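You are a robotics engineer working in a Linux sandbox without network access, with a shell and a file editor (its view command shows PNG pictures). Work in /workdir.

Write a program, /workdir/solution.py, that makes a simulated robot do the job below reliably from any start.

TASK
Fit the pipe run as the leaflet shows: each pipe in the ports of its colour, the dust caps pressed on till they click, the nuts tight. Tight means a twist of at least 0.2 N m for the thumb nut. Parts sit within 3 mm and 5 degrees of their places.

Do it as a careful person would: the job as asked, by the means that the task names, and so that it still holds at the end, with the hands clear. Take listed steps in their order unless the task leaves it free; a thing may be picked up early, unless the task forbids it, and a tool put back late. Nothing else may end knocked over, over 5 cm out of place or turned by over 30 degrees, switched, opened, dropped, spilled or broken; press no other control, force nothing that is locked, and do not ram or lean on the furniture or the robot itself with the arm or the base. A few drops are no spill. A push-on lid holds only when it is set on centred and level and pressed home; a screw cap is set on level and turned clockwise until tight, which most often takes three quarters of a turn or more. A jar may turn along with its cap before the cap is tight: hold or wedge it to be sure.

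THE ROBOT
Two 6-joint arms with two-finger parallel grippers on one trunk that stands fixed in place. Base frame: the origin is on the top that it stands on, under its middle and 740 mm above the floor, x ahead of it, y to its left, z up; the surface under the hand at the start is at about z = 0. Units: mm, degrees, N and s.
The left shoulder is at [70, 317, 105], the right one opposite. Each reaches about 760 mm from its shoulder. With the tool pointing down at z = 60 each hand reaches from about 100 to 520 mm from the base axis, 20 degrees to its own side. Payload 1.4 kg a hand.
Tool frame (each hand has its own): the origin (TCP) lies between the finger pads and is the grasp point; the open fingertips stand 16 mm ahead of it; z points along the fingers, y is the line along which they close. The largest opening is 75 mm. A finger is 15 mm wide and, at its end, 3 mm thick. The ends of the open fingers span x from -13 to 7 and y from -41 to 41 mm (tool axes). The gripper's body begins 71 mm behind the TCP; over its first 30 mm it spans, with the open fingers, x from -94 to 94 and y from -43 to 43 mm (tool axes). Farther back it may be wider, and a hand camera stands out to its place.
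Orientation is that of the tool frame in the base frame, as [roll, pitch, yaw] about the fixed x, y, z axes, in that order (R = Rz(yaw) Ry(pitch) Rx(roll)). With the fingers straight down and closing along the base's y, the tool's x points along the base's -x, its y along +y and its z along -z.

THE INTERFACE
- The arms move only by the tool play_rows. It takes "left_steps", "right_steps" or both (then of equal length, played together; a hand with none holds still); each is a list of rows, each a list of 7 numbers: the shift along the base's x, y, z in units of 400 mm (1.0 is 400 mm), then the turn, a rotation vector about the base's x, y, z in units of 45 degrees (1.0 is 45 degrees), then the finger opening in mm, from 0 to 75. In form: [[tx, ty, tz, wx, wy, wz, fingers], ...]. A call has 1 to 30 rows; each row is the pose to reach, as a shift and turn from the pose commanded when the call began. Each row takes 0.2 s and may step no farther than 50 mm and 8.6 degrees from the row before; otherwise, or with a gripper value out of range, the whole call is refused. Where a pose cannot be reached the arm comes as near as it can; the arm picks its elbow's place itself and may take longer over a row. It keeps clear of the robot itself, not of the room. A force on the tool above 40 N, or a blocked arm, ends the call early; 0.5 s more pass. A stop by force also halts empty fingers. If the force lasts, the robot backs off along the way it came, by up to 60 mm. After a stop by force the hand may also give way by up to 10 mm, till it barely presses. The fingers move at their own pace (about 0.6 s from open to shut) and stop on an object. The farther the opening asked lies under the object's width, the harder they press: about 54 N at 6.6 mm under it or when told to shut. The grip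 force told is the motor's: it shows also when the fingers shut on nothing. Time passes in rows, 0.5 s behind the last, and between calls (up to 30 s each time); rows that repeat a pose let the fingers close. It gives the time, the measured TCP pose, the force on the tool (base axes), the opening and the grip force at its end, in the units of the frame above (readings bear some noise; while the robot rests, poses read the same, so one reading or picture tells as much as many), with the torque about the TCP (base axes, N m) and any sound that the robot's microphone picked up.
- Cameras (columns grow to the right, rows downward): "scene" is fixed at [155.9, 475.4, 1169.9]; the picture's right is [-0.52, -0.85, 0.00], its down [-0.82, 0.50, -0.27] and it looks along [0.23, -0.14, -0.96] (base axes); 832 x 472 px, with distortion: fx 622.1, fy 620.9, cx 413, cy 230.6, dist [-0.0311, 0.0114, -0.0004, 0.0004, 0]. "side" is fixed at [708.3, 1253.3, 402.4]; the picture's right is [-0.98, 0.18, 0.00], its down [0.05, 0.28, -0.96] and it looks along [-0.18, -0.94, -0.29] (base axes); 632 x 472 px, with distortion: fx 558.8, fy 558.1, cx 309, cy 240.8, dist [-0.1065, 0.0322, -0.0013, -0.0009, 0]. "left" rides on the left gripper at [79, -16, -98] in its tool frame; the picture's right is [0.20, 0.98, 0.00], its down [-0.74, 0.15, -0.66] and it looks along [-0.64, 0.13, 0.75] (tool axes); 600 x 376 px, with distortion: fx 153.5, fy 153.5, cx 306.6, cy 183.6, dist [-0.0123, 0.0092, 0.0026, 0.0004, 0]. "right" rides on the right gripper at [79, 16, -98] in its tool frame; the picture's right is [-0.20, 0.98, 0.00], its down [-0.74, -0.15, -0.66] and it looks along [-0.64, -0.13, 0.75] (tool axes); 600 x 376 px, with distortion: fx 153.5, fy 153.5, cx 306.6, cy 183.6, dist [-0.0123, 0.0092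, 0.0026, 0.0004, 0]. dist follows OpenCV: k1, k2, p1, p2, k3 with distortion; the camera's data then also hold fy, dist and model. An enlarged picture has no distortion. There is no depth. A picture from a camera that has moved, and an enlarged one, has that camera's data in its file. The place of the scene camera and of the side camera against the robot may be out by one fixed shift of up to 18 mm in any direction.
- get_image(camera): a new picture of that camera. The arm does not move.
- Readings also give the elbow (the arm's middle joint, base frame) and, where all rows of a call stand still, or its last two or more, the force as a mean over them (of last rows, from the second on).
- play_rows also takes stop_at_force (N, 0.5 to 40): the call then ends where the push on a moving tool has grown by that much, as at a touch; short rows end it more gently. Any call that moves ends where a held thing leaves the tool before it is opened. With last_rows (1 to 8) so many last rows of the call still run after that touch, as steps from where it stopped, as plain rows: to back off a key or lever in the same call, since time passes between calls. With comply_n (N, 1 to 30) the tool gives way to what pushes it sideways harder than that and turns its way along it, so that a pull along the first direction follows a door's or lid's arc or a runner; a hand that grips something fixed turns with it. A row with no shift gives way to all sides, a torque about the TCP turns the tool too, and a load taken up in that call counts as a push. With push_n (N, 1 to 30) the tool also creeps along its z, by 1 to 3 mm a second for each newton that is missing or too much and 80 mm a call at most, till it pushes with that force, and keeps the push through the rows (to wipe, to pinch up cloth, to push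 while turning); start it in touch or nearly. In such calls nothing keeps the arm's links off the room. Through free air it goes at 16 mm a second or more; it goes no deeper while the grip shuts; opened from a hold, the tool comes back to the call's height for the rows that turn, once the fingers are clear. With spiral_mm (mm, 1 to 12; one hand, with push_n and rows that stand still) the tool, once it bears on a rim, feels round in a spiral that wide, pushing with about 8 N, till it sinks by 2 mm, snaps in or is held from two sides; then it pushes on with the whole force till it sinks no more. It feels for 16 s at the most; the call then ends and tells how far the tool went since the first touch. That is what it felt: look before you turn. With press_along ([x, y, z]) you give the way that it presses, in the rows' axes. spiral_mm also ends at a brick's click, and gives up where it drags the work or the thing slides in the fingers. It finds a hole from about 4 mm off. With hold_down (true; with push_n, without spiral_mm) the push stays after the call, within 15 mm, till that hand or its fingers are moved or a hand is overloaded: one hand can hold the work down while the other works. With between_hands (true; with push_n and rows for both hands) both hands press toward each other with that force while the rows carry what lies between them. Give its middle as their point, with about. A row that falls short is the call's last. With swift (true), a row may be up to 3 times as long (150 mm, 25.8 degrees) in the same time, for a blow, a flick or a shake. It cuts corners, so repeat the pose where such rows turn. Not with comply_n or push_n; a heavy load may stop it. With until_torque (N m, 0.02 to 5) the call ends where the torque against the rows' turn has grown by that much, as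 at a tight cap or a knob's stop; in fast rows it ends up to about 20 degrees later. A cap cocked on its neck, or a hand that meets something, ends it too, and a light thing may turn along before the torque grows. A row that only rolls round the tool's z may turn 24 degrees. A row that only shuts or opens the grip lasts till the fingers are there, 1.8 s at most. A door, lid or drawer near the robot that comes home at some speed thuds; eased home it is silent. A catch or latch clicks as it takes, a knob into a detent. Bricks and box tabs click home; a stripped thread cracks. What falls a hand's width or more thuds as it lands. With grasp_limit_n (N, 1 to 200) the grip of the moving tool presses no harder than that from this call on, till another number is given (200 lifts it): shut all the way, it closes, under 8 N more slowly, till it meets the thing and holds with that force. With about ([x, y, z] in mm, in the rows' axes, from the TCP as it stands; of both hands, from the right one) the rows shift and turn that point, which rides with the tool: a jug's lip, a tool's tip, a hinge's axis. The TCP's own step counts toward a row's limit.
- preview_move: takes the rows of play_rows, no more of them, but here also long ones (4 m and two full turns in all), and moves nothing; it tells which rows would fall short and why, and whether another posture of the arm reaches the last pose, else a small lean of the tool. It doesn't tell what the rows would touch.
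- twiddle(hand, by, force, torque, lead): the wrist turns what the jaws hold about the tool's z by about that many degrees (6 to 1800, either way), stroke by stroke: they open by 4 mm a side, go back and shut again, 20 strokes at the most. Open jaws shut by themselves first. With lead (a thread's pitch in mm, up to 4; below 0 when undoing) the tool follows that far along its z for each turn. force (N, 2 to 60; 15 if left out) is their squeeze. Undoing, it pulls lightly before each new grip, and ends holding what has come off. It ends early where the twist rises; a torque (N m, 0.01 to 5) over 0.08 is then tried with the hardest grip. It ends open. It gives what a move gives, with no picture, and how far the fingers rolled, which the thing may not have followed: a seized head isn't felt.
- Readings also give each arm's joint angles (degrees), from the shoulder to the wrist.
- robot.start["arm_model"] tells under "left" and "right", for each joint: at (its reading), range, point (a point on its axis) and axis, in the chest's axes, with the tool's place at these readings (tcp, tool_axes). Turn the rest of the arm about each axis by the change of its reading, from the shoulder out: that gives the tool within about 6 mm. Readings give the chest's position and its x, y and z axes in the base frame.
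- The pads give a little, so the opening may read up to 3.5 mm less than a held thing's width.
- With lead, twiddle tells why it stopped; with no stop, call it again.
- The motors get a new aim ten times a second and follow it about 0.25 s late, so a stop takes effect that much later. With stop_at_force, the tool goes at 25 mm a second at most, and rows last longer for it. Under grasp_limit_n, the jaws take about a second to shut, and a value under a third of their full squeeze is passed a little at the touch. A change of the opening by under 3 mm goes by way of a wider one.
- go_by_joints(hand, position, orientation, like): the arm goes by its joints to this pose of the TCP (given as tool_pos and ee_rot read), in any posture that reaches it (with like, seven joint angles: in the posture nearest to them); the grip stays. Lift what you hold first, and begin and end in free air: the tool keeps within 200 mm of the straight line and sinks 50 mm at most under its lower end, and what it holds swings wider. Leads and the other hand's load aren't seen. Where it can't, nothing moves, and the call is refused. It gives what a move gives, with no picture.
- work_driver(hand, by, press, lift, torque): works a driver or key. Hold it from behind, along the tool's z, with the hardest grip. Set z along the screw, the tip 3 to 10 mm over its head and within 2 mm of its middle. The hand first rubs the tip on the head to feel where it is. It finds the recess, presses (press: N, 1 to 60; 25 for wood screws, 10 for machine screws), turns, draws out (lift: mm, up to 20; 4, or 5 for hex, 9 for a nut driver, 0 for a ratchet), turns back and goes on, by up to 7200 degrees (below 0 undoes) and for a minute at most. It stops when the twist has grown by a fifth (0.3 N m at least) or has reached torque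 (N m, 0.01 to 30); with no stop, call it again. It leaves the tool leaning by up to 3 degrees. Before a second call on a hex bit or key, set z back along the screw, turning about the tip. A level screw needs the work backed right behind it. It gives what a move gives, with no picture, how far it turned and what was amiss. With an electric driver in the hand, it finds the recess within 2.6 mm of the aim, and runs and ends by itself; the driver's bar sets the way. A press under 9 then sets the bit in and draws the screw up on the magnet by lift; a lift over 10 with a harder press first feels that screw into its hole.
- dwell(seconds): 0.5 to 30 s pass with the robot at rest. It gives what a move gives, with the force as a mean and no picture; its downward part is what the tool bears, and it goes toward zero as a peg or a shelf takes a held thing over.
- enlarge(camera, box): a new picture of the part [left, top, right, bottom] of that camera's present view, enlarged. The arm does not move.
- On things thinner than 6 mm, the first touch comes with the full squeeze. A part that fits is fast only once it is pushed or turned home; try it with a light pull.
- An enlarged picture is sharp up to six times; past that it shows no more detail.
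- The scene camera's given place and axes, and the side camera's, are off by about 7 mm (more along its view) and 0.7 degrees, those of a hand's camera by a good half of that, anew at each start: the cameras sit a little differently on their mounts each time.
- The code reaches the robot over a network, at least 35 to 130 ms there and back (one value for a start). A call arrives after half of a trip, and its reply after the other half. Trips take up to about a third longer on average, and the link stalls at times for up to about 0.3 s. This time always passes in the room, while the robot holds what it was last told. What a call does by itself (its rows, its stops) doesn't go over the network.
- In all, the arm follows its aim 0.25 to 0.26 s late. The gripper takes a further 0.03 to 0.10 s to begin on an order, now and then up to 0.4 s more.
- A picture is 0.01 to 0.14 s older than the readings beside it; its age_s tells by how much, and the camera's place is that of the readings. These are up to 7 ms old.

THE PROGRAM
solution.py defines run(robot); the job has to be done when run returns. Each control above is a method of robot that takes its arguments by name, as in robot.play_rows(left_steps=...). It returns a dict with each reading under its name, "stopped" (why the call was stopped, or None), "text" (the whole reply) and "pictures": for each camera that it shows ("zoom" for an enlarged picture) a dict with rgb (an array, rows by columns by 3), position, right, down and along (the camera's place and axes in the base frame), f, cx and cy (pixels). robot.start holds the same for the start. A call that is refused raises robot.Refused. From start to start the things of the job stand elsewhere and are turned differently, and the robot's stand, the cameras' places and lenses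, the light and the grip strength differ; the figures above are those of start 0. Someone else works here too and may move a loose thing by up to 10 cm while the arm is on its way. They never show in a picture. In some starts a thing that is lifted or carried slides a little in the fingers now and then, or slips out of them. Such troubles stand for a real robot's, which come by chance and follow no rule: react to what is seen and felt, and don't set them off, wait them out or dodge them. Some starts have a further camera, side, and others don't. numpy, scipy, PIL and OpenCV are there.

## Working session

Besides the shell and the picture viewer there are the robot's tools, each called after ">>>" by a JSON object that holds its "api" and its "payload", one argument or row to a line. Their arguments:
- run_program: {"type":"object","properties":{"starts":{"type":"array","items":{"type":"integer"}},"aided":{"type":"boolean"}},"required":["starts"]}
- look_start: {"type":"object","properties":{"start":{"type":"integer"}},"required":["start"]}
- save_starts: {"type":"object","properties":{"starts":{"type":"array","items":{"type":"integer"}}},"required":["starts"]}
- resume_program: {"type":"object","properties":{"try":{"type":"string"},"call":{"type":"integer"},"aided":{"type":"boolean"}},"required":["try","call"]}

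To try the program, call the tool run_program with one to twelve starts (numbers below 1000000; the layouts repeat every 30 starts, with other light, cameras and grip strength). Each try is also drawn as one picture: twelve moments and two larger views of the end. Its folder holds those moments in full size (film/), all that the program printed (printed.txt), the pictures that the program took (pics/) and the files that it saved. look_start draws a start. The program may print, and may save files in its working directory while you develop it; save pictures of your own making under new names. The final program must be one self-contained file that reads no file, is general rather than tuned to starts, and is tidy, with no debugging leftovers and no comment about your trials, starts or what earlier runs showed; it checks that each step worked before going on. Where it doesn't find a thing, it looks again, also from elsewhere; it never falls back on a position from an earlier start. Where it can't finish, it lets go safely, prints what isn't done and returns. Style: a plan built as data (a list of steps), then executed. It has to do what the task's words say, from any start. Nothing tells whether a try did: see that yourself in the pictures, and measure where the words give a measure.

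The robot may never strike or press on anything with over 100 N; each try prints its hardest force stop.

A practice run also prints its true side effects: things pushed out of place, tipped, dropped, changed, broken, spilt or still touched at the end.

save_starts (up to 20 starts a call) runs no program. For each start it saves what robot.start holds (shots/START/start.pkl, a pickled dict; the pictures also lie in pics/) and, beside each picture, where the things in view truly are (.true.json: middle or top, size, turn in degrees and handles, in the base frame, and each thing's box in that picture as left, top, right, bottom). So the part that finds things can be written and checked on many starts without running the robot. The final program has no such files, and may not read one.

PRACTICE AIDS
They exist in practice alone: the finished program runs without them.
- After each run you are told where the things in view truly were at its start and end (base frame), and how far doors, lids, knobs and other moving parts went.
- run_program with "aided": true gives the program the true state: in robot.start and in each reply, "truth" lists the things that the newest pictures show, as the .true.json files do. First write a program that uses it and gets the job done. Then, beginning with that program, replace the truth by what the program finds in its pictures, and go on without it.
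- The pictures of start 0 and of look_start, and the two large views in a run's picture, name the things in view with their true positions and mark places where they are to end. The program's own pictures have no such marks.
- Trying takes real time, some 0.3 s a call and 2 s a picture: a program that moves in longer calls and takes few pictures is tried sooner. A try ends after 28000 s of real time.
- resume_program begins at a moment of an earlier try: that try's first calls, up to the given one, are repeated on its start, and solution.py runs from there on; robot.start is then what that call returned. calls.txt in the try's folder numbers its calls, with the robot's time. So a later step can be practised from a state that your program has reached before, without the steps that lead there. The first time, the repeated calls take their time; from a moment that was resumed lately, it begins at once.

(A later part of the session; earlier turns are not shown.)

>>> {"api": "run_program", "payload": {
  "starts": [121,122,128,129,131,134,137,139,123,125,126,132],
  "aided": true
}}

```text
start 121: the program ran to its end; ended at 231 s after 158 calls; force stops 0; side effects: none; picture: runs/022_start121/film.png
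truly, at the start (base frame, mm): red banded pipe middle [342.0, 595.0, 27.0], turned 0.0 degrees; yellow banded pipe middle [226.0, 455.0, 23.0], turned 6.0 degrees; blue banded pipe middle [342.0, 558.0, 27.0], turned 0.0 degrees; green banded pipe middle [342.0, 669.0, 39.0], turned 0.0 degrees; purple banded pipe middle [342.0, 632.0, 39.0], turned 0.0 degrees; black clamp block middle [242.0, 0.0, 9.0], turned 178.0 degrees; black clamp block middle [401.0, 31.0, 9.0], turned -103.0 degrees; brown clamp block middle [135.0, -180.0, 12.0], turned -87.0 degrees; brown clamp block middle [419.0, 230.0, 12.0], turned 179.0 degrees; cream clamp block middle [84.0, 159.0, 8.0], turned -129.0 degrees; cream clamp block middle [358.0, -29.0, 8.0], turned -92.0 degrees; thumb nut middle [65.0, -57.0, 10.0], turned 111.0 degrees; thumb nut middle [391.0, -223.0, 10.0], turned -130.0 degrees; thumb nut middle [395.0, -96.0, 10.0], turned 103.0 degrees; thumb nut middle [569.0, -7.0, 10.0], turned 68.0 degrees; dust cap middle [514.0, -92.0, 9.0], turned 143.0 degrees
truly, at the end (base frame, mm): red banded pipe middle [342.0, 595.0, 27.0], turned 0.0 degrees; yellow banded pipe middle [226.0, 455.0, 23.0], turned 6.0 degrees; blue banded pipe middle [378.0, 434.0, 28.0], turned -44.0 degrees; green banded pipe middle [342.0, 669.0, 39.0], turned 0.0 degrees; purple banded pipe middle [342.0, 632.0, 39.0], turned 0.0 degrees; black clamp block middle [242.0, 0.0, 9.0], turned 179.0 degrees; black clamp block middle [401.0, 28.0, 9.0], turned -100.0 degrees; brown clamp block middle [135.0, -180.0, 12.0], turned -87.0 degrees; brown clamp block middle [419.0, 230.0, 12.0], turned 179.0 degrees; cream clamp block middle [84.0, 159.0, 8.0], turned -129.0 degrees; cream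 clamp block middle [386.0, 73.0, 11.0], turned -91.0 degrees; thumb nut middle [65.0, -57.0, 10.0], turned 111.0 degrees; thumb nut middle [391.0, -223.0, 10.0], turned -130.0 degrees; thumb nut middle [366.0, 204.0, 26.0], turned 176.0 degrees; thumb nut middle [569.0, -7.0, 10.0], turned 68.0 degrees; dust cap middle [514.0, -92.0, 9.0], turned 143.0 degrees
nut:NOT FOUND@140[242. 231.]t0 cream:NOT FOUND@166[384. 106.]t1 blue:NOT FOUND@192[360. 370.]t0 cap:NOT FOUND@222[339.  98.]t0

start 122: the program ran to its end; ended at 229 s after 159 calls; force stops 0; side effects: pipe nut on the floor; picture: runs/022_start122/film.png
truly, at the start (base frame, mm): red banded pipe middle [342.0, 95.0, 27.0], turned 0.0 degrees; yellow banded pipe middle [343.0, -41.0, 23.0], turned 174.0 degrees; blue banded pipe middle [342.0, 58.0, 27.0], turned 0.0 degrees; green banded pipe middle [342.0, 169.0, 39.0], turned 0.0 degrees; purple banded pipe middle [342.0, 132.0, 39.0], turned 0.0 degrees; black clamp block middle [204.0, -662.0, 9.0], turned -88.0 degrees; black clamp block middle [416.0, -499.0, 9.0], turned -28.0 degrees; brown clamp block middle [218.0, -466.0, 12.0], turned 45.0 degrees; brown clamp block middle [544.0, -615.0, 12.0], turned -39.0 degrees; cream clamp block middle [140.0, -561.0, 8.0], turned -99.0 degrees; cream clamp block middle [312.0, -510.0, 8.0], turned -8.0 degrees; thumb nut middle [454.0, -640.0, 10.0], turned 44.0 degrees; thumb nut middle [416.0, -760.0, 10.0], turned 134.0 degrees; thumb nut middle [322.0, -639.0, 10.0], turned -77.0 degrees; thumb nut middle [432.0, -325.0, 10.0], turned 32.0 degrees; dust cap middle [384.0, -704.0, 9.0], turned 5.0 degrees
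truly, at the end (base frame, mm): red banded pipe middle [342.0, 95.0, 27.0], turned 0.0 degrees; yellow banded pipe middle [343.0, -41.0, 23.0], turned 174.0 degrees; blue banded pipe middle [342.0, 58.0, 27.0], turned 0.0 degrees; green banded pipe middle [342.0, 169.0, 39.0], turned 0.0 degrees; purple banded pipe middle [344.0, -159.0, 41.0], turned -73.0 degrees; black clamp block middle [249.0, -618.0, 9.0], turned -73.0 degrees; black clamp block middle [416.0, -499.0, 9.0], turned -28.0 degrees; brown clamp block middle [218.0, -466.0, 12.0], turned 45.0 degrees; brown clamp block middle [544.0, -615.0, 12.0], turned -39.0 degrees; cream clamp block middle [140.0, -561.0, 8.0], turned -99.0 degrees; cream clamp block middle [312.0, -510.0, 8.0], turned -8.0 degrees; thumb nut middle [454.0, -640.0, 10.0], turned 44.0 degrees; thumb nut middle [416.0, -760.0, 10.0], turned 134.0 degrees; thumb nut middle [322.0, -639.0, 10.0], turned -77.0 degrees; thumb nut middle [-455.0, -1780.0, -726.0], turned 94.0 degrees; dust cap middle [384.0, -704.0, 9.0], turned 5.0 degrees
purple:NOT FOUND@117[ 320. -220.]t1 cap:NOT FOUND@167[ 253. -395.]t0 black:NOT FOUND@190[ 281. -577.]t1 nut:NOT FOUND@220[ 248. -176.]t0

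start 128: the program ran to its end; ended at 302 s after 191 calls; force stops 0; side effects: none; picture: runs/022_start128/film.png
truly, at the start (base frame, mm): red banded pipe middle [342.0, 395.0, 27.0], turned 0.0 degrees; yellow banded pipe middle [342.0, 321.0, 27.0], turned 0.0 degrees; blue banded pipe middle [342.0, 358.0, 27.0], turned 0.0 degrees; green banded pipe middle [342.0, 469.0, 39.0], turned 0.0 degrees; purple banded pipe middle [342.0, 432.0, 39.0], turned 0.0 degrees; black clamp block middle [265.0, -149.0, 9.0], turned -90.0 degrees; black clamp block middle [422.0, -166.0, 9.0], turned -86.0 degrees; brown clamp block middle [189.0, -197.0, 12.0], turned -94.0 degrees; brown clamp block middle [412.0, -352.0, 12.0], turned -111.0 degrees; cream clamp block middle [343.0, -528.0, 8.0], turned -112.0 degrees; cream clamp block middle [490.0, -237.0, 8.0], turned -96.0 degrees; thumb nut middle [234.0, -411.0, 10.0], turned 113.0 degrees; thumb nut middle [586.0, -170.0, 10.0], turned -9.0 degrees; thumb nut middle [300.0, -366.0, 10.0], turned 46.0 degrees; thumb nut middle [173.0, -372.0, 10.0], turned -38.0 degrees; dust cap middle [304.0, -192.0, 9.0], turned 69.0 degrees
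truly, at the end (base frame, mm): red banded pipe middle [297.0, 187.0, 29.0], turned -65.0 degrees; yellow banded pipe middle [342.0, 321.0, 27.0], turned 0.0 degrees; blue banded pipe middle [342.0, 358.0, 27.0], turned 0.0 degrees; green banded pipe middle [342.0, 469.0, 39.0], turned 0.0 degrees; purple banded pipe middle [342.0, 432.0, 39.0], turned 0.0 degrees; black clamp block middle [265.0, -149.0, 9.0], turned -90.0 degrees; black clamp block middle [422.0, -166.0, 9.0], turned -86.0 degrees; brown clamp block middle [189.0, -197.0, 12.0], turned -94.0 degrees; brown clamp block middle [420.0, -306.0, 12.0], turned -143.0 degrees; cream clamp block middle [343.0, -528.0, 8.0], turned -112.0 degrees; cream clamp block middle [490.0, -237.0, 8.0], turned -96.0 degrees; thumb nut middle [341.0, -282.0, 10.0], turned 158.0 degrees; thumb nut middle [586.0, -170.0, 10.0], turned -9.0 degrees; thumb nut middle [300.0, -366.0, 10.0], turned 46.0 degrees; thumb nut middle [173.0, -372.0, 10.0], turned -38.0 degrees; dust cap middle [304.0, -192.0, 9.0], turned 69.0 degrees
nut:NOT FOUND@196[ 341. -241.]t0 cap:NOT FOUND@231[ 344. -198.]t0 brown:take the right arm was stopped: stopped in row 15 (righ@257[ 418. -278.]t1 red:NOT FOUND@293[285. 131.]t0

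start 129: the program ran to its end; ended at 254 s after 156 calls; force stops 0; side effects: none; picture: runs/022_start129/film.png
truly, at the start (base frame, mm): red banded pipe middle [248.0, 618.0, 23.0], turned -159.0 degrees; yellow banded pipe middle [342.0, 371.0, 27.0], turned 0.0 degrees; blue banded pipe middle [330.0, 269.0, 25.0], turned 148.0 degrees; green banded pipe middle [342.0, 519.0, 39.0], turned 0.0 degrees; purple banded pipe middle [342.0, 482.0, 39.0], turned 0.0 degrees; black clamp block middle [424.0, -410.0, 9.0], turned 116.0 degrees; black clamp block middle [470.0, -109.0, 9.0], turned 88.0 degrees; brown clamp block middle [249.0, -378.0, 12.0], turned 1.0 degrees; brown clamp block middle [589.0, -217.0, 12.0], turned -90.0 degrees; cream clamp block middle [125.0, 0.0, 8.0], turned -13.0 degrees; cream clamp block middle [310.0, -167.0, 8.0], turned 120.0 degrees; thumb nut middle [451.0, -301.0, 10.0], turned -65.0 degrees; thumb nut middle [195.0, 109.0, 10.0], turned 67.0 degrees; thumb nut middle [444.0, -47.0, 10.0], turned -66.0 degrees; thumb nut middle [346.0, -67.0, 10.0], turned -50.0 degrees; dust cap middle [337.0, -288.0, 9.0], turned -2.0 degrees
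truly, at the end (base frame, mm): red banded pipe middle [248.0, 618.0, 23.0], turned -159.0 degrees; yellow banded pipe middle [342.0, 371.0, 27.0], turned 0.0 degrees; blue banded pipe middle [328.0, 161.0, 44.0], turned 118.0 degrees; green banded pipe middle [342.0, 519.0, 39.0], turned 0.0 degrees; purple banded pipe middle [342.0, 482.0, 39.0], turned 0.0 degrees; black clamp block middle [424.0, -410.0, 9.0], turned 116.0 degrees; black clamp block middle [89.0, -106.0, 9.0], turned 127.0 degrees; brown clamp block middle [249.0, -378.0, 12.0], turned 1.0 degrees; brown clamp block middle [589.0, -217.0, 12.0], turned -90.0 degrees; cream clamp block middle [125.0, 0.0, 8.0], turned -14.0 degrees; cream clamp block middle [310.0, -167.0, 8.0], turned 120.0 degrees; thumb nut middle [451.0, -301.0, 10.0], turned -65.0 degrees; thumb nut middle [195.0, 109.0, 10.0], turned 67.0 degrees; thumb nut middle [444.0, -47.0, 10.0], turned -66.0 degrees; thumb nut middle [327.0, -27.0, 44.0], turned -38.0 degrees; dust cap middle [337.0, -288.0, 9.0], turned -2.0 degrees
nut:NOT FOUND@136[300.   9.]t0 blue:NOT FOUND@166[327. 130.]t11 cap:NOT FOUND@202[241. 274.]t0 black:NOT FOUND@245[283.  57.]t33

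start 131: the program ran to its end; ended at 189 s after 134 calls; force stops 0; side effects: none; picture: runs/022_start131/film.png
truly, at the start (base frame, mm): red banded pipe middle [331.0, 858.0, 23.0], turned 22.0 degrees; yellow banded pipe middle [241.0, 496.0, 25.0], turned 53.0 degrees; blue banded pipe middle [342.0, 658.0, 27.0], turned 0.0 degrees; green banded pipe middle [342.0, 769.0, 39.0], turned 0.0 degrees; purple banded pipe middle [342.0, 732.0, 39.0], turned 0.0 degrees; black clamp block middle [261.0, 143.0, 9.0], turned -89.0 degrees; black clamp block middle [446.0, 139.0, 9.0], turned -89.0 degrees; brown clamp block middle [36.0, 136.0, 12.0], turned -131.0 degrees; brown clamp block middle [447.0, 97.0, 12.0], turned -91.0 degrees; cream clamp block middle [214.0, 13.0, 8.0], turned -14.0 degrees; cream clamp block middle [409.0, -45.0, 8.0], turned 95.0 degrees; thumb nut middle [321.0, -117.0, 10.0], turned -31.0 degrees; thumb nut middle [176.0, -101.0, 10.0], turned 115.0 degrees; thumb nut middle [585.0, 14.0, 10.0], turned 141.0 degrees; thumb nut middle [185.0, 283.0, 10.0], turned -3.0 degrees; dust cap middle [180.0, 237.0, 9.0], turned 118.0 degrees
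truly, at the end (base frame, mm): red banded pipe middle [331.0, 858.0, 23.0], turned 22.0 degrees; yellow banded pipe middle [241.0, 496.0, 25.0], turned 53.0 degrees; blue banded pipe middle [343.0, 658.0, 27.0], turned 0.0 degrees; green banded pipe middle [342.0, 769.0, 39.0], turned 0.0 degrees; purple banded pipe middle [371.0, 687.0, 22.0], turned 13.0 degrees; black clamp block middle [261.0, 143.0, 9.0], turned -89.0 degrees; black clamp block middle [446.0, 139.0, 9.0], turned -89.0 degrees; brown clamp block middle [310.0, 373.0, 24.0], turned 101.0 degrees; brown clamp block middle [447.0, 97.0, 12.0], turned -91.0 degrees; cream clamp block middle [214.0, 13.0, 8.0], turned -14.0 degrees; cream clamp block middle [409.0, -45.0, 8.0], turned 95.0 degrees; thumb nut middle [321.0, -117.0, 10.0], turned -31.0 degrees; thumb nut middle [432.0, 277.0, 13.0], turned 40.0 degrees; thumb nut middle [585.0, 14.0, 10.0], turned 141.0 degrees; thumb nut middle [185.0, 283.0, 10.0], turned -3.0 degrees; dust cap middle [180.0, 237.0, 9.0], turned 118.0 degrees
brown:NOT FOUND@89[305. 422.]t0 cap:NOT FOUND@122[324. 209.]t0 nut:NOT FOUND@159[359. 333.]t0 purple:NOT FOUND@183[399. 596.]t7

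start 134: the program ran to its end; ended at 249 s after 168 calls; force stops 0; side effects: none; picture: runs/022_start134/film.png
truly, at the start (base frame, mm): red banded pipe middle [342.0, 195.0, 27.0], turned 0.0 degrees; yellow banded pipe middle [342.0, 121.0, 27.0], turned 0.0 degrees; blue banded pipe middle [344.0, 52.0, 25.0], turned 172.0 degrees; green banded pipe middle [342.0, 269.0, 39.0], turned 0.0 degrees; purple banded pipe middle [342.0, 232.0, 39.0], turned 0.0 degrees; black clamp block middle [162.0, -306.0, 9.0], turned -161.0 degrees; black clamp block middle [440.0, -124.0, 9.0], turned -22.0 degrees; brown clamp block middle [257.0, -402.0, 12.0], turned -90.0 degrees; brown clamp block middle [425.0, -348.0, 12.0], turned -2.0 degrees; cream clamp block middle [228.0, -468.0, 8.0], turned -92.0 degrees; cream clamp block middle [448.0, -610.0, 8.0], turned -83.0 degrees; thumb nut middle [311.0, -548.0, 10.0], turned 161.0 degrees; thumb nut middle [451.0, -222.0, 10.0], turned -1.0 degrees; thumb nut middle [110.0, -447.0, 10.0], turned -17.0 degrees; thumb nut middle [417.0, -525.0, 10.0], turned 28.0 degrees; dust cap middle [123.0, -533.0, 9.0], turned 83.0 degrees
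truly, at the end (base frame, mm): red banded pipe middle [342.0, 195.0, 27.0], turned 0.0 degrees; yellow banded pipe middle [342.0, 122.0, 27.0], turned 0.0 degrees; blue banded pipe middle [339.0, 55.0, 17.0], turned 161.0 degrees; green banded pipe middle [405.0, 50.0, 38.0], turned -58.0 degrees; purple banded pipe middle [342.0, 232.0, 39.0], turned 0.0 degrees; black clamp block middle [162.0, -306.0, 9.0], turned -161.0 degrees; black clamp block middle [393.0, -114.0, 21.0], turned -72.0 degrees; brown clamp block middle [257.0, -402.0, 12.0], turned -90.0 degrees; brown clamp block middle [426.0, -348.0, 12.0], turned -1.0 degrees; cream clamp block middle [228.0, -469.0, 8.0], turned -92.0 degrees; cream clamp block middle [448.0, -610.0, 8.0], turned -83.0 degrees; thumb nut middle [398.0, -385.0, 10.0], turned 151.0 degrees; thumb nut middle [451.0, -222.0, 10.0], turned -1.0 degrees; thumb nut middle [110.0, -447.0, 10.0], turned -17.0 degrees; thumb nut middle [417.0, -525.0, 10.0], turned 28.0 degrees; dust cap middle [239.0, -428.0, 9.0], turned -154.0 degrees
nut:NOT FOUND@131[ 417. -383.]t0 green:NOT FOUND@169[348. -26.]t0 cap:NOT FOUND@209[ 248. -394.]t0 black:NOT FOUND@238[ 325. -163.]t1

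start 137: the program ran to its end; ended at 238 s after 163 calls; force stops 0; side effects: none; picture: runs/022_start137/film.png
truly, at the start (base frame, mm): red banded pipe middle [342.0, 395.0, 27.0], turned 0.0 degrees; yellow banded pipe middle [342.0, 321.0, 27.0], turned 0.0 degrees; blue banded pipe middle [342.0, 358.0, 27.0], turned 0.0 degrees; green banded pipe middle [342.0, 469.0, 39.0], turned 0.0 degrees; purple banded pipe middle [342.0, 432.0, 39.0], turned 0.0 degrees; black clamp block middle [217.0, -468.0, 9.0], turned 141.0 degrees; black clamp block middle [419.0, 15.0, 9.0], turned 5.0 degrees; brown clamp block middle [55.0, -150.0, 12.0], turned -162.0 degrees; brown clamp block middle [329.0, -135.0, 12.0], turned 101.0 degrees; cream clamp block middle [393.0, -235.0, 8.0], turned -73.0 degrees; cream clamp block middle [310.0, -353.0, 8.0], turned 92.0 degrees; thumb nut middle [279.0, -233.0, 10.0], turned 11.0 degrees; thumb nut middle [208.0, -135.0, 10.0], turned -154.0 degrees; thumb nut middle [209.0, -379.0, 10.0], turned 95.0 degrees; thumb nut middle [520.0, -350.0, 10.0], turned -30.0 degrees; dust cap middle [150.0, -1.0, 9.0], turned 100.0 degrees
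truly, at the end (base frame, mm): red banded pipe middle [343.0, 398.0, 27.0], turned 0.0 degrees; yellow banded pipe middle [343.0, 324.0, 27.0], turned 0.0 degrees; blue banded pipe middle [345.0, 373.0, 33.0], turned -6.0 degrees; green banded pipe middle [364.0, 232.0, 32.0], turned -60.0 degrees; purple banded pipe middle [342.0, 432.0, 39.0], turned 0.0 degrees; black clamp block middle [217.0, -468.0, 9.0], turned 141.0 degrees; black clamp block middle [419.0, 15.0, 9.0], turned 5.0 degrees; brown clamp block middle [55.0, -150.0, 12.0], turned -162.0 degrees; brown clamp block middle [316.0, -26.0, 45.0], turned -76.0 degrees; cream clamp block middle [393.0, -235.0, 8.0], turned -73.0 degrees; cream clamp block middle [310.0, -353.0, 8.0], turned 92.0 degrees; thumb nut middle [364.0, -130.0, 10.0], turned 33.0 degrees; thumb nut middle [208.0, -135.0, 10.0], turned -154.0 degrees; thumb nut middle [209.0, -379.0, 10.0], turned 95.0 degrees; thumb nut middle [520.0, -350.0, 10.0], turned -30.0 degrees; dust cap middle [200.0, 48.0, 9.0], turned 87.0 degrees
cap:NOT FOUND@135[237.  85.]t4 nut:NOT FOUND@167[366. -54.]t1 brown:NOT FOUND@192[304.  27.]t0 green:NOT FOUND@229[338. 139.]t5

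start 139: the program ran to its end; ended at 223 s after 150 calls; force stops 0; side effects: none; picture: runs/022_start139/film.png
truly, at the start (base frame, mm): red banded pipe middle [342.0, 395.0, 27.0], turned 0.0 degrees; yellow banded pipe middle [342.0, 321.0, 27.0], turned 0.0 degrees; blue banded pipe middle [342.0, 358.0, 27.0], turned 0.0 degrees; green banded pipe middle [342.0, 469.0, 39.0], turned 0.0 degrees; purple banded pipe middle [342.0, 432.0, 39.0], turned 0.0 degrees; black clamp block middle [426.0, 2.0, 9.0], turned -1.0 degrees; black clamp block middle [545.0, -305.0, 9.0], turned -119.0 degrees; brown clamp block middle [149.0, -61.0, 12.0], turned -40.0 degrees; brown clamp block middle [492.0, -180.0, 12.0], turned -95.0 degrees; cream clamp block middle [212.0, -192.0, 8.0], turned -47.0 degrees; cream clamp block middle [422.0, -500.0, 8.0], turned -58.0 degrees; thumb nut middle [104.0, -154.0, 10.0], turned -16.0 degrees; thumb nut middle [164.0, -388.0, 10.0], turned -77.0 degrees; thumb nut middle [527.0, -416.0, 10.0], turned -52.0 degrees; thumb nut middle [243.0, -278.0, 10.0], turned 9.0 degrees; dust cap middle [382.0, -300.0, 9.0], turned 21.0 degrees
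truly, at the end (base frame, mm): red banded pipe middle [342.0, 395.0, 27.0], turned 0.0 degrees; yellow banded pipe middle [342.0, 321.0, 27.0], turned 0.0 degrees; blue banded pipe middle [342.0, 358.0, 27.0], turned 0.0 degrees; green banded pipe middle [342.0, 469.0, 39.0], turned 0.0 degrees; purple banded pipe middle [356.0, 391.0, 51.0], turned -11.0 degrees; black clamp block middle [426.0, 2.0, 9.0], turned -1.0 degrees; black clamp block middle [545.0, -305.0, 9.0], turned -119.0 degrees; brown clamp block middle [140.0, 8.0, 11.0], turned -178.0 degrees; brown clamp block middle [492.0, -180.0, 12.0], turned -95.0 degrees; cream clamp block middle [212.0, -192.0, 8.0], turned -47.0 degrees; cream clamp block middle [422.0, -500.0, 8.0], turned -58.0 degrees; thumb nut middle [104.0, -154.0, 10.0], turned -16.0 degrees; thumb nut middle [164.0, -388.0, 10.0], turned -77.0 degrees; thumb nut middle [527.0, -416.0, 10.0], turned -52.0 degrees; thumb nut middle [372.0, 7.0, 26.0], turned 127.0 degrees; dust cap middle [382.0, -300.0, 9.0], turned 21.0 degrees
brown:NOT FOUND@120[284.  25.]t2 cap:NOT FOUND@158[262. -77.]t0 nut:NOT FOUND@185[365.  40.]t0 purple:NOT FOUND@216[372. 328.]t8

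start 123: the program ran to its end; ended at 330 s after 206 calls; force stops 0; side effects: none; picture: runs/022_start123/film.png
truly, at the start (base frame, mm): red banded pipe middle [429.0, 243.0, 23.0], turned 163.0 degrees; yellow banded pipe middle [257.0, -54.0, 25.0], turned -156.0 degrees; blue banded pipe middle [342.0, 58.0, 27.0], turned 0.0 degrees; green banded pipe middle [342.0, 169.0, 39.0], turned 0.0 degrees; purple banded pipe middle [342.0, 132.0, 39.0], turned 0.0 degrees; black clamp block middle [261.0, -469.0, 9.0], turned -110.0 degrees; black clamp block middle [320.0, -590.0, 9.0], turned 180.0 degrees; brown clamp block middle [101.0, -427.0, 12.0], turned -104.0 degrees; brown clamp block middle [450.0, -532.0, 12.0], turned -94.0 degrees; cream clamp block middle [143.0, -569.0, 8.0], turned 20.0 degrees; cream clamp block middle [507.0, -653.0, 8.0], turned -149.0 degrees; thumb nut middle [414.0, -707.0, 10.0], turned 152.0 degrees; thumb nut middle [342.0, -706.0, 10.0], turned 92.0 degrees; thumb nut middle [182.0, -286.0, 10.0], turned -157.0 degrees; thumb nut middle [422.0, -400.0, 10.0], turned -28.0 degrees; dust cap middle [152.0, -674.0, 9.0], turned 24.0 degrees
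truly, at the end (base frame, mm): red banded pipe middle [429.0, 243.0, 23.0], turned 163.0 degrees; yellow banded pipe middle [88.0, -620.0, 23.0], turned 46.0 degrees; blue banded pipe middle [342.0, 61.0, 27.0], turned 0.0 degrees; green banded pipe middle [342.0, 169.0, 39.0], turned 0.0 degrees; purple banded pipe middle [397.0, -44.0, 49.0], turned -42.0 degrees; black clamp block middle [261.0, -469.0, 9.0], turned -110.0 degrees; black clamp block middle [320.0, -590.0, 9.0], turned 180.0 degrees; brown clamp block middle [101.0, -427.0, 12.0], turned -104.0 degrees; brown clamp block middle [450.0, -532.0, 12.0], turned -94.0 degrees; cream clamp block middle [193.0, -546.0, 8.0], turned 30.0 degrees; cream clamp block middle [507.0, -653.0, 8.0], turned -149.0 degrees; thumb nut middle [414.0, -707.0, 10.0], turned 152.0 degrees; thumb nut middle [342.0, -706.0, 10.0], turned 92.0 degrees; thumb nut middle [182.0, -286.0, 10.0], turned -157.0 degrees; thumb nut middle [485.0, -260.0, 14.0], turned -92.0 degrees; dust cap middle [152.0, -674.0, 9.0], turned 24.0 degrees
nut:NOT FOUND@153[ 381. -216.]t0 purple:NOT FOUND@186[ 345. -143.]t4 cream:NOT FOUND@216[ 228. -511.]t0 cap:NOT FOUND@320[ 319. -184.]t1

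start 125: the program ran to its end; ended at 250 s after 162 calls; force stops 0; side effects: none; picture: runs/022_start125/film.png
truly, at the start (base frame, mm): red banded pipe middle [326.0, 159.0, 24.0], turned -12.0 degrees; yellow banded pipe middle [342.0, 221.0, 27.0], turned 0.0 degrees; blue banded pipe middle [342.0, 258.0, 27.0], turned 0.0 degrees; green banded pipe middle [342.0, 369.0, 39.0], turned 0.0 degrees; purple banded pipe middle [342.0, 332.0, 39.0], turned 0.0 degrees; black clamp block middle [435.0, -21.0, 9.0], turned -174.0 degrees; black clamp block middle [423.0, -248.0, 9.0], turned -90.0 degrees; brown clamp block middle [318.0, -349.0, 12.0], turned 171.0 degrees; brown clamp block middle [449.0, -292.0, 12.0], turned -85.0 degrees; cream clamp block middle [154.0, -490.0, 8.0], turned 28.0 degrees; cream clamp block middle [72.0, -131.0, 8.0], turned -60.0 degrees; thumb nut middle [443.0, -161.0, 10.0], turned 71.0 degrees; thumb nut middle [122.0, -232.0, 10.0], turned -27.0 degrees; thumb nut middle [245.0, -254.0, 10.0], turned -93.0 degrees; thumb nut middle [525.0, -395.0, 10.0], turned -108.0 degrees; dust cap middle [444.0, -208.0, 9.0], turned -123.0 degrees
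truly, at the end (base frame, mm): red banded pipe middle [326.0, 159.0, 24.0], turned -12.0 degrees; yellow banded pipe middle [342.0, 221.0, 27.0], turned 0.0 degrees; blue banded pipe middle [331.0, -11.0, 57.0], turned -91.0 degrees; green banded pipe middle [342.0, 369.0, 39.0], turned 0.0 degrees; purple banded pipe middle [342.0, 332.0, 39.0], turned 0.0 degrees; black clamp block middle [435.0, -21.0, 9.0], turned -174.0 degrees; black clamp block middle [423.0, -248.0, 9.0], turned -90.0 degrees; brown clamp block middle [318.0, -349.0, 12.0], turned 171.0 degrees; brown clamp block middle [449.0, -292.0, 12.0], turned -85.0 degrees; cream clamp block middle [132.0, -395.0, 8.0], turned 29.0 degrees; cream clamp block middle [72.0, -131.0, 8.0], turned -60.0 degrees; thumb nut middle [443.0, -161.0, 10.0], turned 71.0 degrees; thumb nut middle [122.0, -232.0, 10.0], turned -27.0 degrees; thumb nut middle [365.0, -14.0, 22.0], turned 39.0 degrees; thumb nut middle [525.0, -395.0, 10.0], turned -108.0 degrees; dust cap middle [444.0, -208.0, 9.0], turned -123.0 degrees
cream:take the cream block is not where it was@130[ 171. -481.]t0 blue:NOT FOUND@166[333. -21.]t0 nut:NOT FOUND@202[362.  26.]t0 cap:NOT FOUND@240[ 247. -169.]t0

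start 126: the program ran to its end; ended at 272 s after 169 calls; force stops 0; side effects: none; picture: runs/022_start126/film.png
truly, at the start (base frame, mm): red banded pipe middle [342.0, 445.0, 27.0], turned 0.0 degrees; yellow banded pipe middle [323.0, 621.0, 23.0], turned 159.0 degrees; blue banded pipe middle [280.0, 315.0, 23.0], turned -178.0 degrees; green banded pipe middle [342.0, 519.0, 39.0], turned 0.0 degrees; purple banded pipe middle [342.0, 482.0, 39.0], turned 0.0 degrees; black clamp block middle [265.0, -93.0, 9.0], turned -85.0 degrees; black clamp block middle [434.0, -109.0, 9.0], turned -91.0 degrees; brown clamp block middle [355.0, -412.0, 12.0], turned -113.0 degrees; brown clamp block middle [455.0, -157.0, 12.0], turned 87.0 degrees; cream clamp block middle [261.0, -190.0, 8.0], turned 79.0 degrees; cream clamp block middle [529.0, -209.0, 8.0], turned -91.0 degrees; thumb nut middle [165.0, -36.0, 10.0], turned -35.0 degrees; thumb nut middle [380.0, -286.0, 10.0], turned 28.0 degrees; thumb nut middle [634.0, -202.0, 10.0], turned 5.0 degrees; thumb nut middle [57.0, -160.0, 10.0], turned -105.0 degrees; dust cap middle [503.0, -273.0, 9.0], turned -122.0 degrees
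truly, at the end (base frame, mm): red banded pipe middle [342.0, 445.0, 27.0], turned 0.0 degrees; yellow banded pipe middle [323.0, 621.0, 23.0], turned 159.0 degrees; blue banded pipe middle [280.0, 315.0, 23.0], turned -178.0 degrees; green banded pipe middle [332.0, 286.0, 30.0], turned -32.0 degrees; purple banded pipe middle [342.0, 482.0, 39.0], turned 0.0 degrees; black clamp block middle [265.0, -93.0, 9.0], turned -85.0 degrees; black clamp block middle [434.0, -109.0, 9.0], turned -91.0 degrees; brown clamp block middle [355.0, -412.0, 12.0], turned -113.0 degrees; brown clamp block middle [455.0, -157.0, 12.0], turned 87.0 degrees; cream clamp block middle [330.0, 174.0, 48.0], turned 32.0 degrees; cream clamp block middle [529.0, -209.0, 8.0], turned -91.0 degrees; thumb nut middle [-24.0, 18.0, 14.0], turned -6.0 degrees; thumb nut middle [380.0, -286.0, 10.0], turned 28.0 degrees; thumb nut middle [634.0, -202.0, 10.0], turned 5.0 degrees; thumb nut middle [57.0, -160.0, 10.0], turned -105.0 degrees; dust cap middle [503.0, -273.0, 9.0], turned -122.0 degrees
green:NOT FOUND@133[350. 257.]t8 nut:NOT FOUND@160[246.  78.]t0 cap:NOT FOUND@203[242. -25.]t0 cream:NOT FOUND@264[307. 158.]t3

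start 132: the program ran to its end; ended at 482 s after 325 calls; force stops 0; side effects: none; picture: runs/022_start132/film.png
truly, at the start (base frame, mm): red banded pipe middle [333.0, 681.0, 23.0], turned 5.0 degrees; yellow banded pipe middle [442.0, 178.0, 23.0], turned -99.0 degrees; blue banded pipe middle [342.0, 458.0, 27.0], turned 0.0 degrees; green banded pipe middle [342.0, 569.0, 39.0], turned 0.0 degrees; purple banded pipe middle [342.0, 532.0, 39.0], turned 0.0 degrees; black clamp block middle [159.0, -359.0, 9.0], turned -11.0 degrees; black clamp block middle [393.0, -17.0, 9.0], turned -90.0 degrees; brown clamp block middle [274.0, -349.0, 12.0], turned 57.0 degrees; brown clamp block middle [403.0, -91.0, 12.0], turned 93.0 degrees; cream clamp block middle [132.0, 15.0, 8.0], turned -57.0 degrees; cream clamp block middle [396.0, -176.0, 8.0], turned -58.0 degrees; thumb nut middle [280.0, -265.0, 10.0], turned 91.0 degrees; thumb nut middle [565.0, -209.0, 10.0], turned 116.0 degrees; thumb nut middle [531.0, -348.0, 10.0], turned 78.0 degrees; thumb nut middle [171.0, -81.0, 10.0], turned 61.0 degrees; dust cap middle [248.0, -116.0, 9.0], turned 63.0 degrees
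truly, at the end (base frame, mm): red banded pipe middle [333.0, 681.0, 23.0], turned 5.0 degrees; yellow banded pipe middle [463.0, 174.0, 6.0], turned -94.0 degrees; blue banded pipe middle [342.0, 458.0, 27.0], turned 0.0 degrees; green banded pipe middle [348.0, 249.0, 30.0], turned -64.0 degrees; purple banded pipe middle [349.0, 386.0, 43.0], turned -31.0 degrees; black clamp block middle [159.0, -359.0, 9.0], turned -11.0 degrees; black clamp block middle [393.0, -17.0, 9.0], turned -90.0 degrees; brown clamp block middle [274.0, -349.0, 12.0], turned 57.0 degrees; brown clamp block middle [403.0, -91.0, 12.0], turned 93.0 degrees; cream clamp block middle [163.0, 1.0, 8.0], turned 169.0 degrees; cream clamp block middle [396.0, -176.0, 8.0], turned -58.0 degrees; thumb nut middle [280.0, -265.0, 10.0], turned 91.0 degrees; thumb nut middle [565.0, -209.0, 10.0], turned 116.0 degrees; thumb nut middle [531.0, -348.0, 10.0], turned 78.0 degrees; thumb nut middle [264.0, -22.0, 10.0], turned 83.0 degrees; dust cap middle [248.0, -116.0, 9.0], turned 63.0 degrees
green:NOT FOUND@369[314. 200.]t3 purple:NOT FOUND@393[326. 326.]t3 cream:NOT FOUND@420[212.  47.]t1 nut:NOT FOUND@445[296.  11.]t1 cap:NOT FOUND@472[339.  11.]t3
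```

```bash
cd /workdir && ls && wc -l src/*.py && cat e9.py
```

```text
build.py
cal.pkl
cal2_0.pkl
cal2_11.pkl
cal2_13.pkl
cal2_18.pkl
cal2_2.pkl
cams.pkl
dev.py
e2.py
e3.py
e4.py
e5.py
e6.py
e7.py
e8.py
e9.py
ed.py
ex.py
exams.pkl
finger.pkl
geo0.py
lint.py
mock.py
mont.py
mv.py
p1.py
p10.py
p11.py
p12.py
p13.py
p14.py
p2.py
p3.py
p4.py
p5.py
p6.py
p7.py
p8.py
p9.py
pics
runs
shots
solution.py
src
src_013
src_014
src_017
src_018
src_019
src_020
start0
t1.py
t10.py
t11.py
t12.py
t13.py
t14.py
t15.py
t16.py
t17.py
t18.py
t19.py
t2.py
t20.py
t21.py
t22.py
t23.py
t24.py
t25.py
t26.py
t27.py
t28.py
t29.py
t3.py
t30.py
t31.py
t32.py
t33.py
t34.py
t35.py
t36.py
t37.py
t38.py
t39.py
t4.py
t40.py
t41.py
t42.py
t43.py
t44.py
t45.py
t46.py
t47.py
t48.py
t49.py
t5.py
t50.py
t51.py
t52.py
t53.py
t54.py
t55.py
t56.py
t57.py
t58.py
t59.py
t6.py
t60.py
t61.py
t62.py
t63.py
t64.py
t65.py
t66.py
t67.py
t7.py
t8.py
t9.py
truth.py
v
view.py
   164 src/a_geom.py
   408 src/b_vision.py
   311 src/c_models.py
   126 src/d_world.py
   162 src/e_space.py
   227 src/f_arm.py
   256 src/g_see.py
   227 src/g_seek.py
   240 src/h_plan.py
   517 src/i_skills.py
    99 src/y_dbg.py
    36 src/z_run.py
  2773 total


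# ---------------------------------------------------------------- the job

PLAN = [
    ("press the dust caps on", cap_seats(), Handling.click_on),
    ("lay the black blocks", block_seats("black"), Handling.push_on),
    ("plug in the short pipes", pipe_seats("yellow", "blue", "red"), Handling.push_on),
    ("lay the brown blocks", block_seats("brown"), Handling.push_on),
    ("plug in the long pipes", pipe_seats("purple", "green"), Handling.push_on),
    ("lay the cream blocks", block_seats("cream"), Handling.push_on),
    ("tighten the thumb nuts", nut_seats(), Handling.screw_on),
]



def drop_it(h, seat, rng):
    arm, job = h.arm, h.lookout
    h.rise = seat.rise
    h.lift(); h.check_hold()
    goal = arm.joints(h.tool_at(h.rise + HOVER))
    space = Space(job.scene, arm, arm.width, load=place_balls(h.thing.pose, h.kind.balls))
    out, into = space.gate(arm.q), space.gate(goal)
    way = [arm.q, out] + space.route(out, into)
    rows = [q for a, b in zip(way, way[1:]) for q in arm.rows_between(a, b, 20, 6)]
    k = int(np.clip(rng.uniform(0.15, 1.05) * len(rows), 1, len(rows) - 1))
    arm.follow(rows[:k])
    arm.grip = h.width + 14
    arm.follow(rows[k:k + 3])
    dbg("DROPPED", h.kind.name, h.thing.where()[:3, 3].round(), k, len(rows))


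def run(robot):
    robot = Counted(robot)
    rng = np.random.default_rng(int(abs(robot.start["left_tool_pos"][0] * 10) + abs(robot.start["right_tool_pos"][1] * 100)))
    todo = [(name, seat, skill) for name, seats, skill in PLAN for seat in seats]
    job = Fitter(robot, [seat.kind for _, seat, _ in todo])
    groups = [["cap"], ["nut"], ["black", "brown", "cream"], ["red", "yellow", "blue", "green", "purple"]]
    names = [rng.choice(groups[i]) for i in rng.permutation(4)]
    try:
        job.get_bearings(); job.survey(); dbg("MISSING", [p.kind.name for p in job.missing()])
        for p in job.missing():
            job.seek(p)
            if p.examined: names.insert(0, [n for n in KINDS if KINDS[n] is p.kind][0])
    except Exception:
        print(traceback.format_exc()[-400:]); dbg_save(); return
    res = []
    for n in names:
        seats = [s for _, s, _ in todo if s.kind is KINDS[n]]; seat = seats[rng.integers(len(seats))]
        thing, stage = None, "take"
        dbg_snap(job, n)
        try:
            fallen = [p for p in job.loose(seat.kind) if p.examined and tilt_of(p.where()) > 30]
            if fallen: thing = fallen[0]
            else:
                for _ in range(3):
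                    carry, final = best_carry(job.scene, job.fixture, job.loose(seat.kind), seat)
                    if final: break
                    job.advance(seat, None)
                thing = carry.thing
                job.handling = Handling(job, carry); job.handling.take(); drop_it(job.handling, seat, rng)
            for mishaps in (1, 3, 5):
                try:
                    stage = "seek"; job.recover(mishaps); robot.get_image(camera="scene"); dbg_snap(job, n + " sought")
                    if thing not in job.scene.things: stage = "NOT FOUND"; break
                    job.loose = lambda kind: [thing]
                    for k in range(5):
                        stage = f"carry{k}"
                        if thing not in job.scene.things: stage = "LOST AGAIN"; break
                        if best_carry(job.scene, job.fixture, [thing], seat)[1]: stage = f"ready{k}"; break
                        job.advance(seat, None)
                    break
                except Trouble as t:
                    dbg("TROUBLE", stage, t); res.append(f"({stage}: {str(t)[:40]})"); stage = "FAILED"
                    if not job.handling: break
                    job.handling.arm.bad_postures.append(job.handling.arm.q)
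                finally:
                    vars(job).pop("loose", 0)
        except Trouble as t:
            dbg("TROUBLE", stage, t); stage += " " + str(t)[:50]
        except Exception:
            print(traceback.format_exc()[-500:]); dbg(traceback.format_exc())
        try:
            if job.handling: job.free_hand()
        except Exception: job.handling = None
        res.append(f"{n}:{stage}@{DBG['t']:.0f}" + ("" if thing is None else f"{thing.where()[:2, 3].round()}t{tilt_of(thing.where()):.0f}")); dbg("RESULT", res[-1])
        if DBG["t"] > 1500: break
    job.stand_back(); print(" ".join(res)); dbg_save()
```

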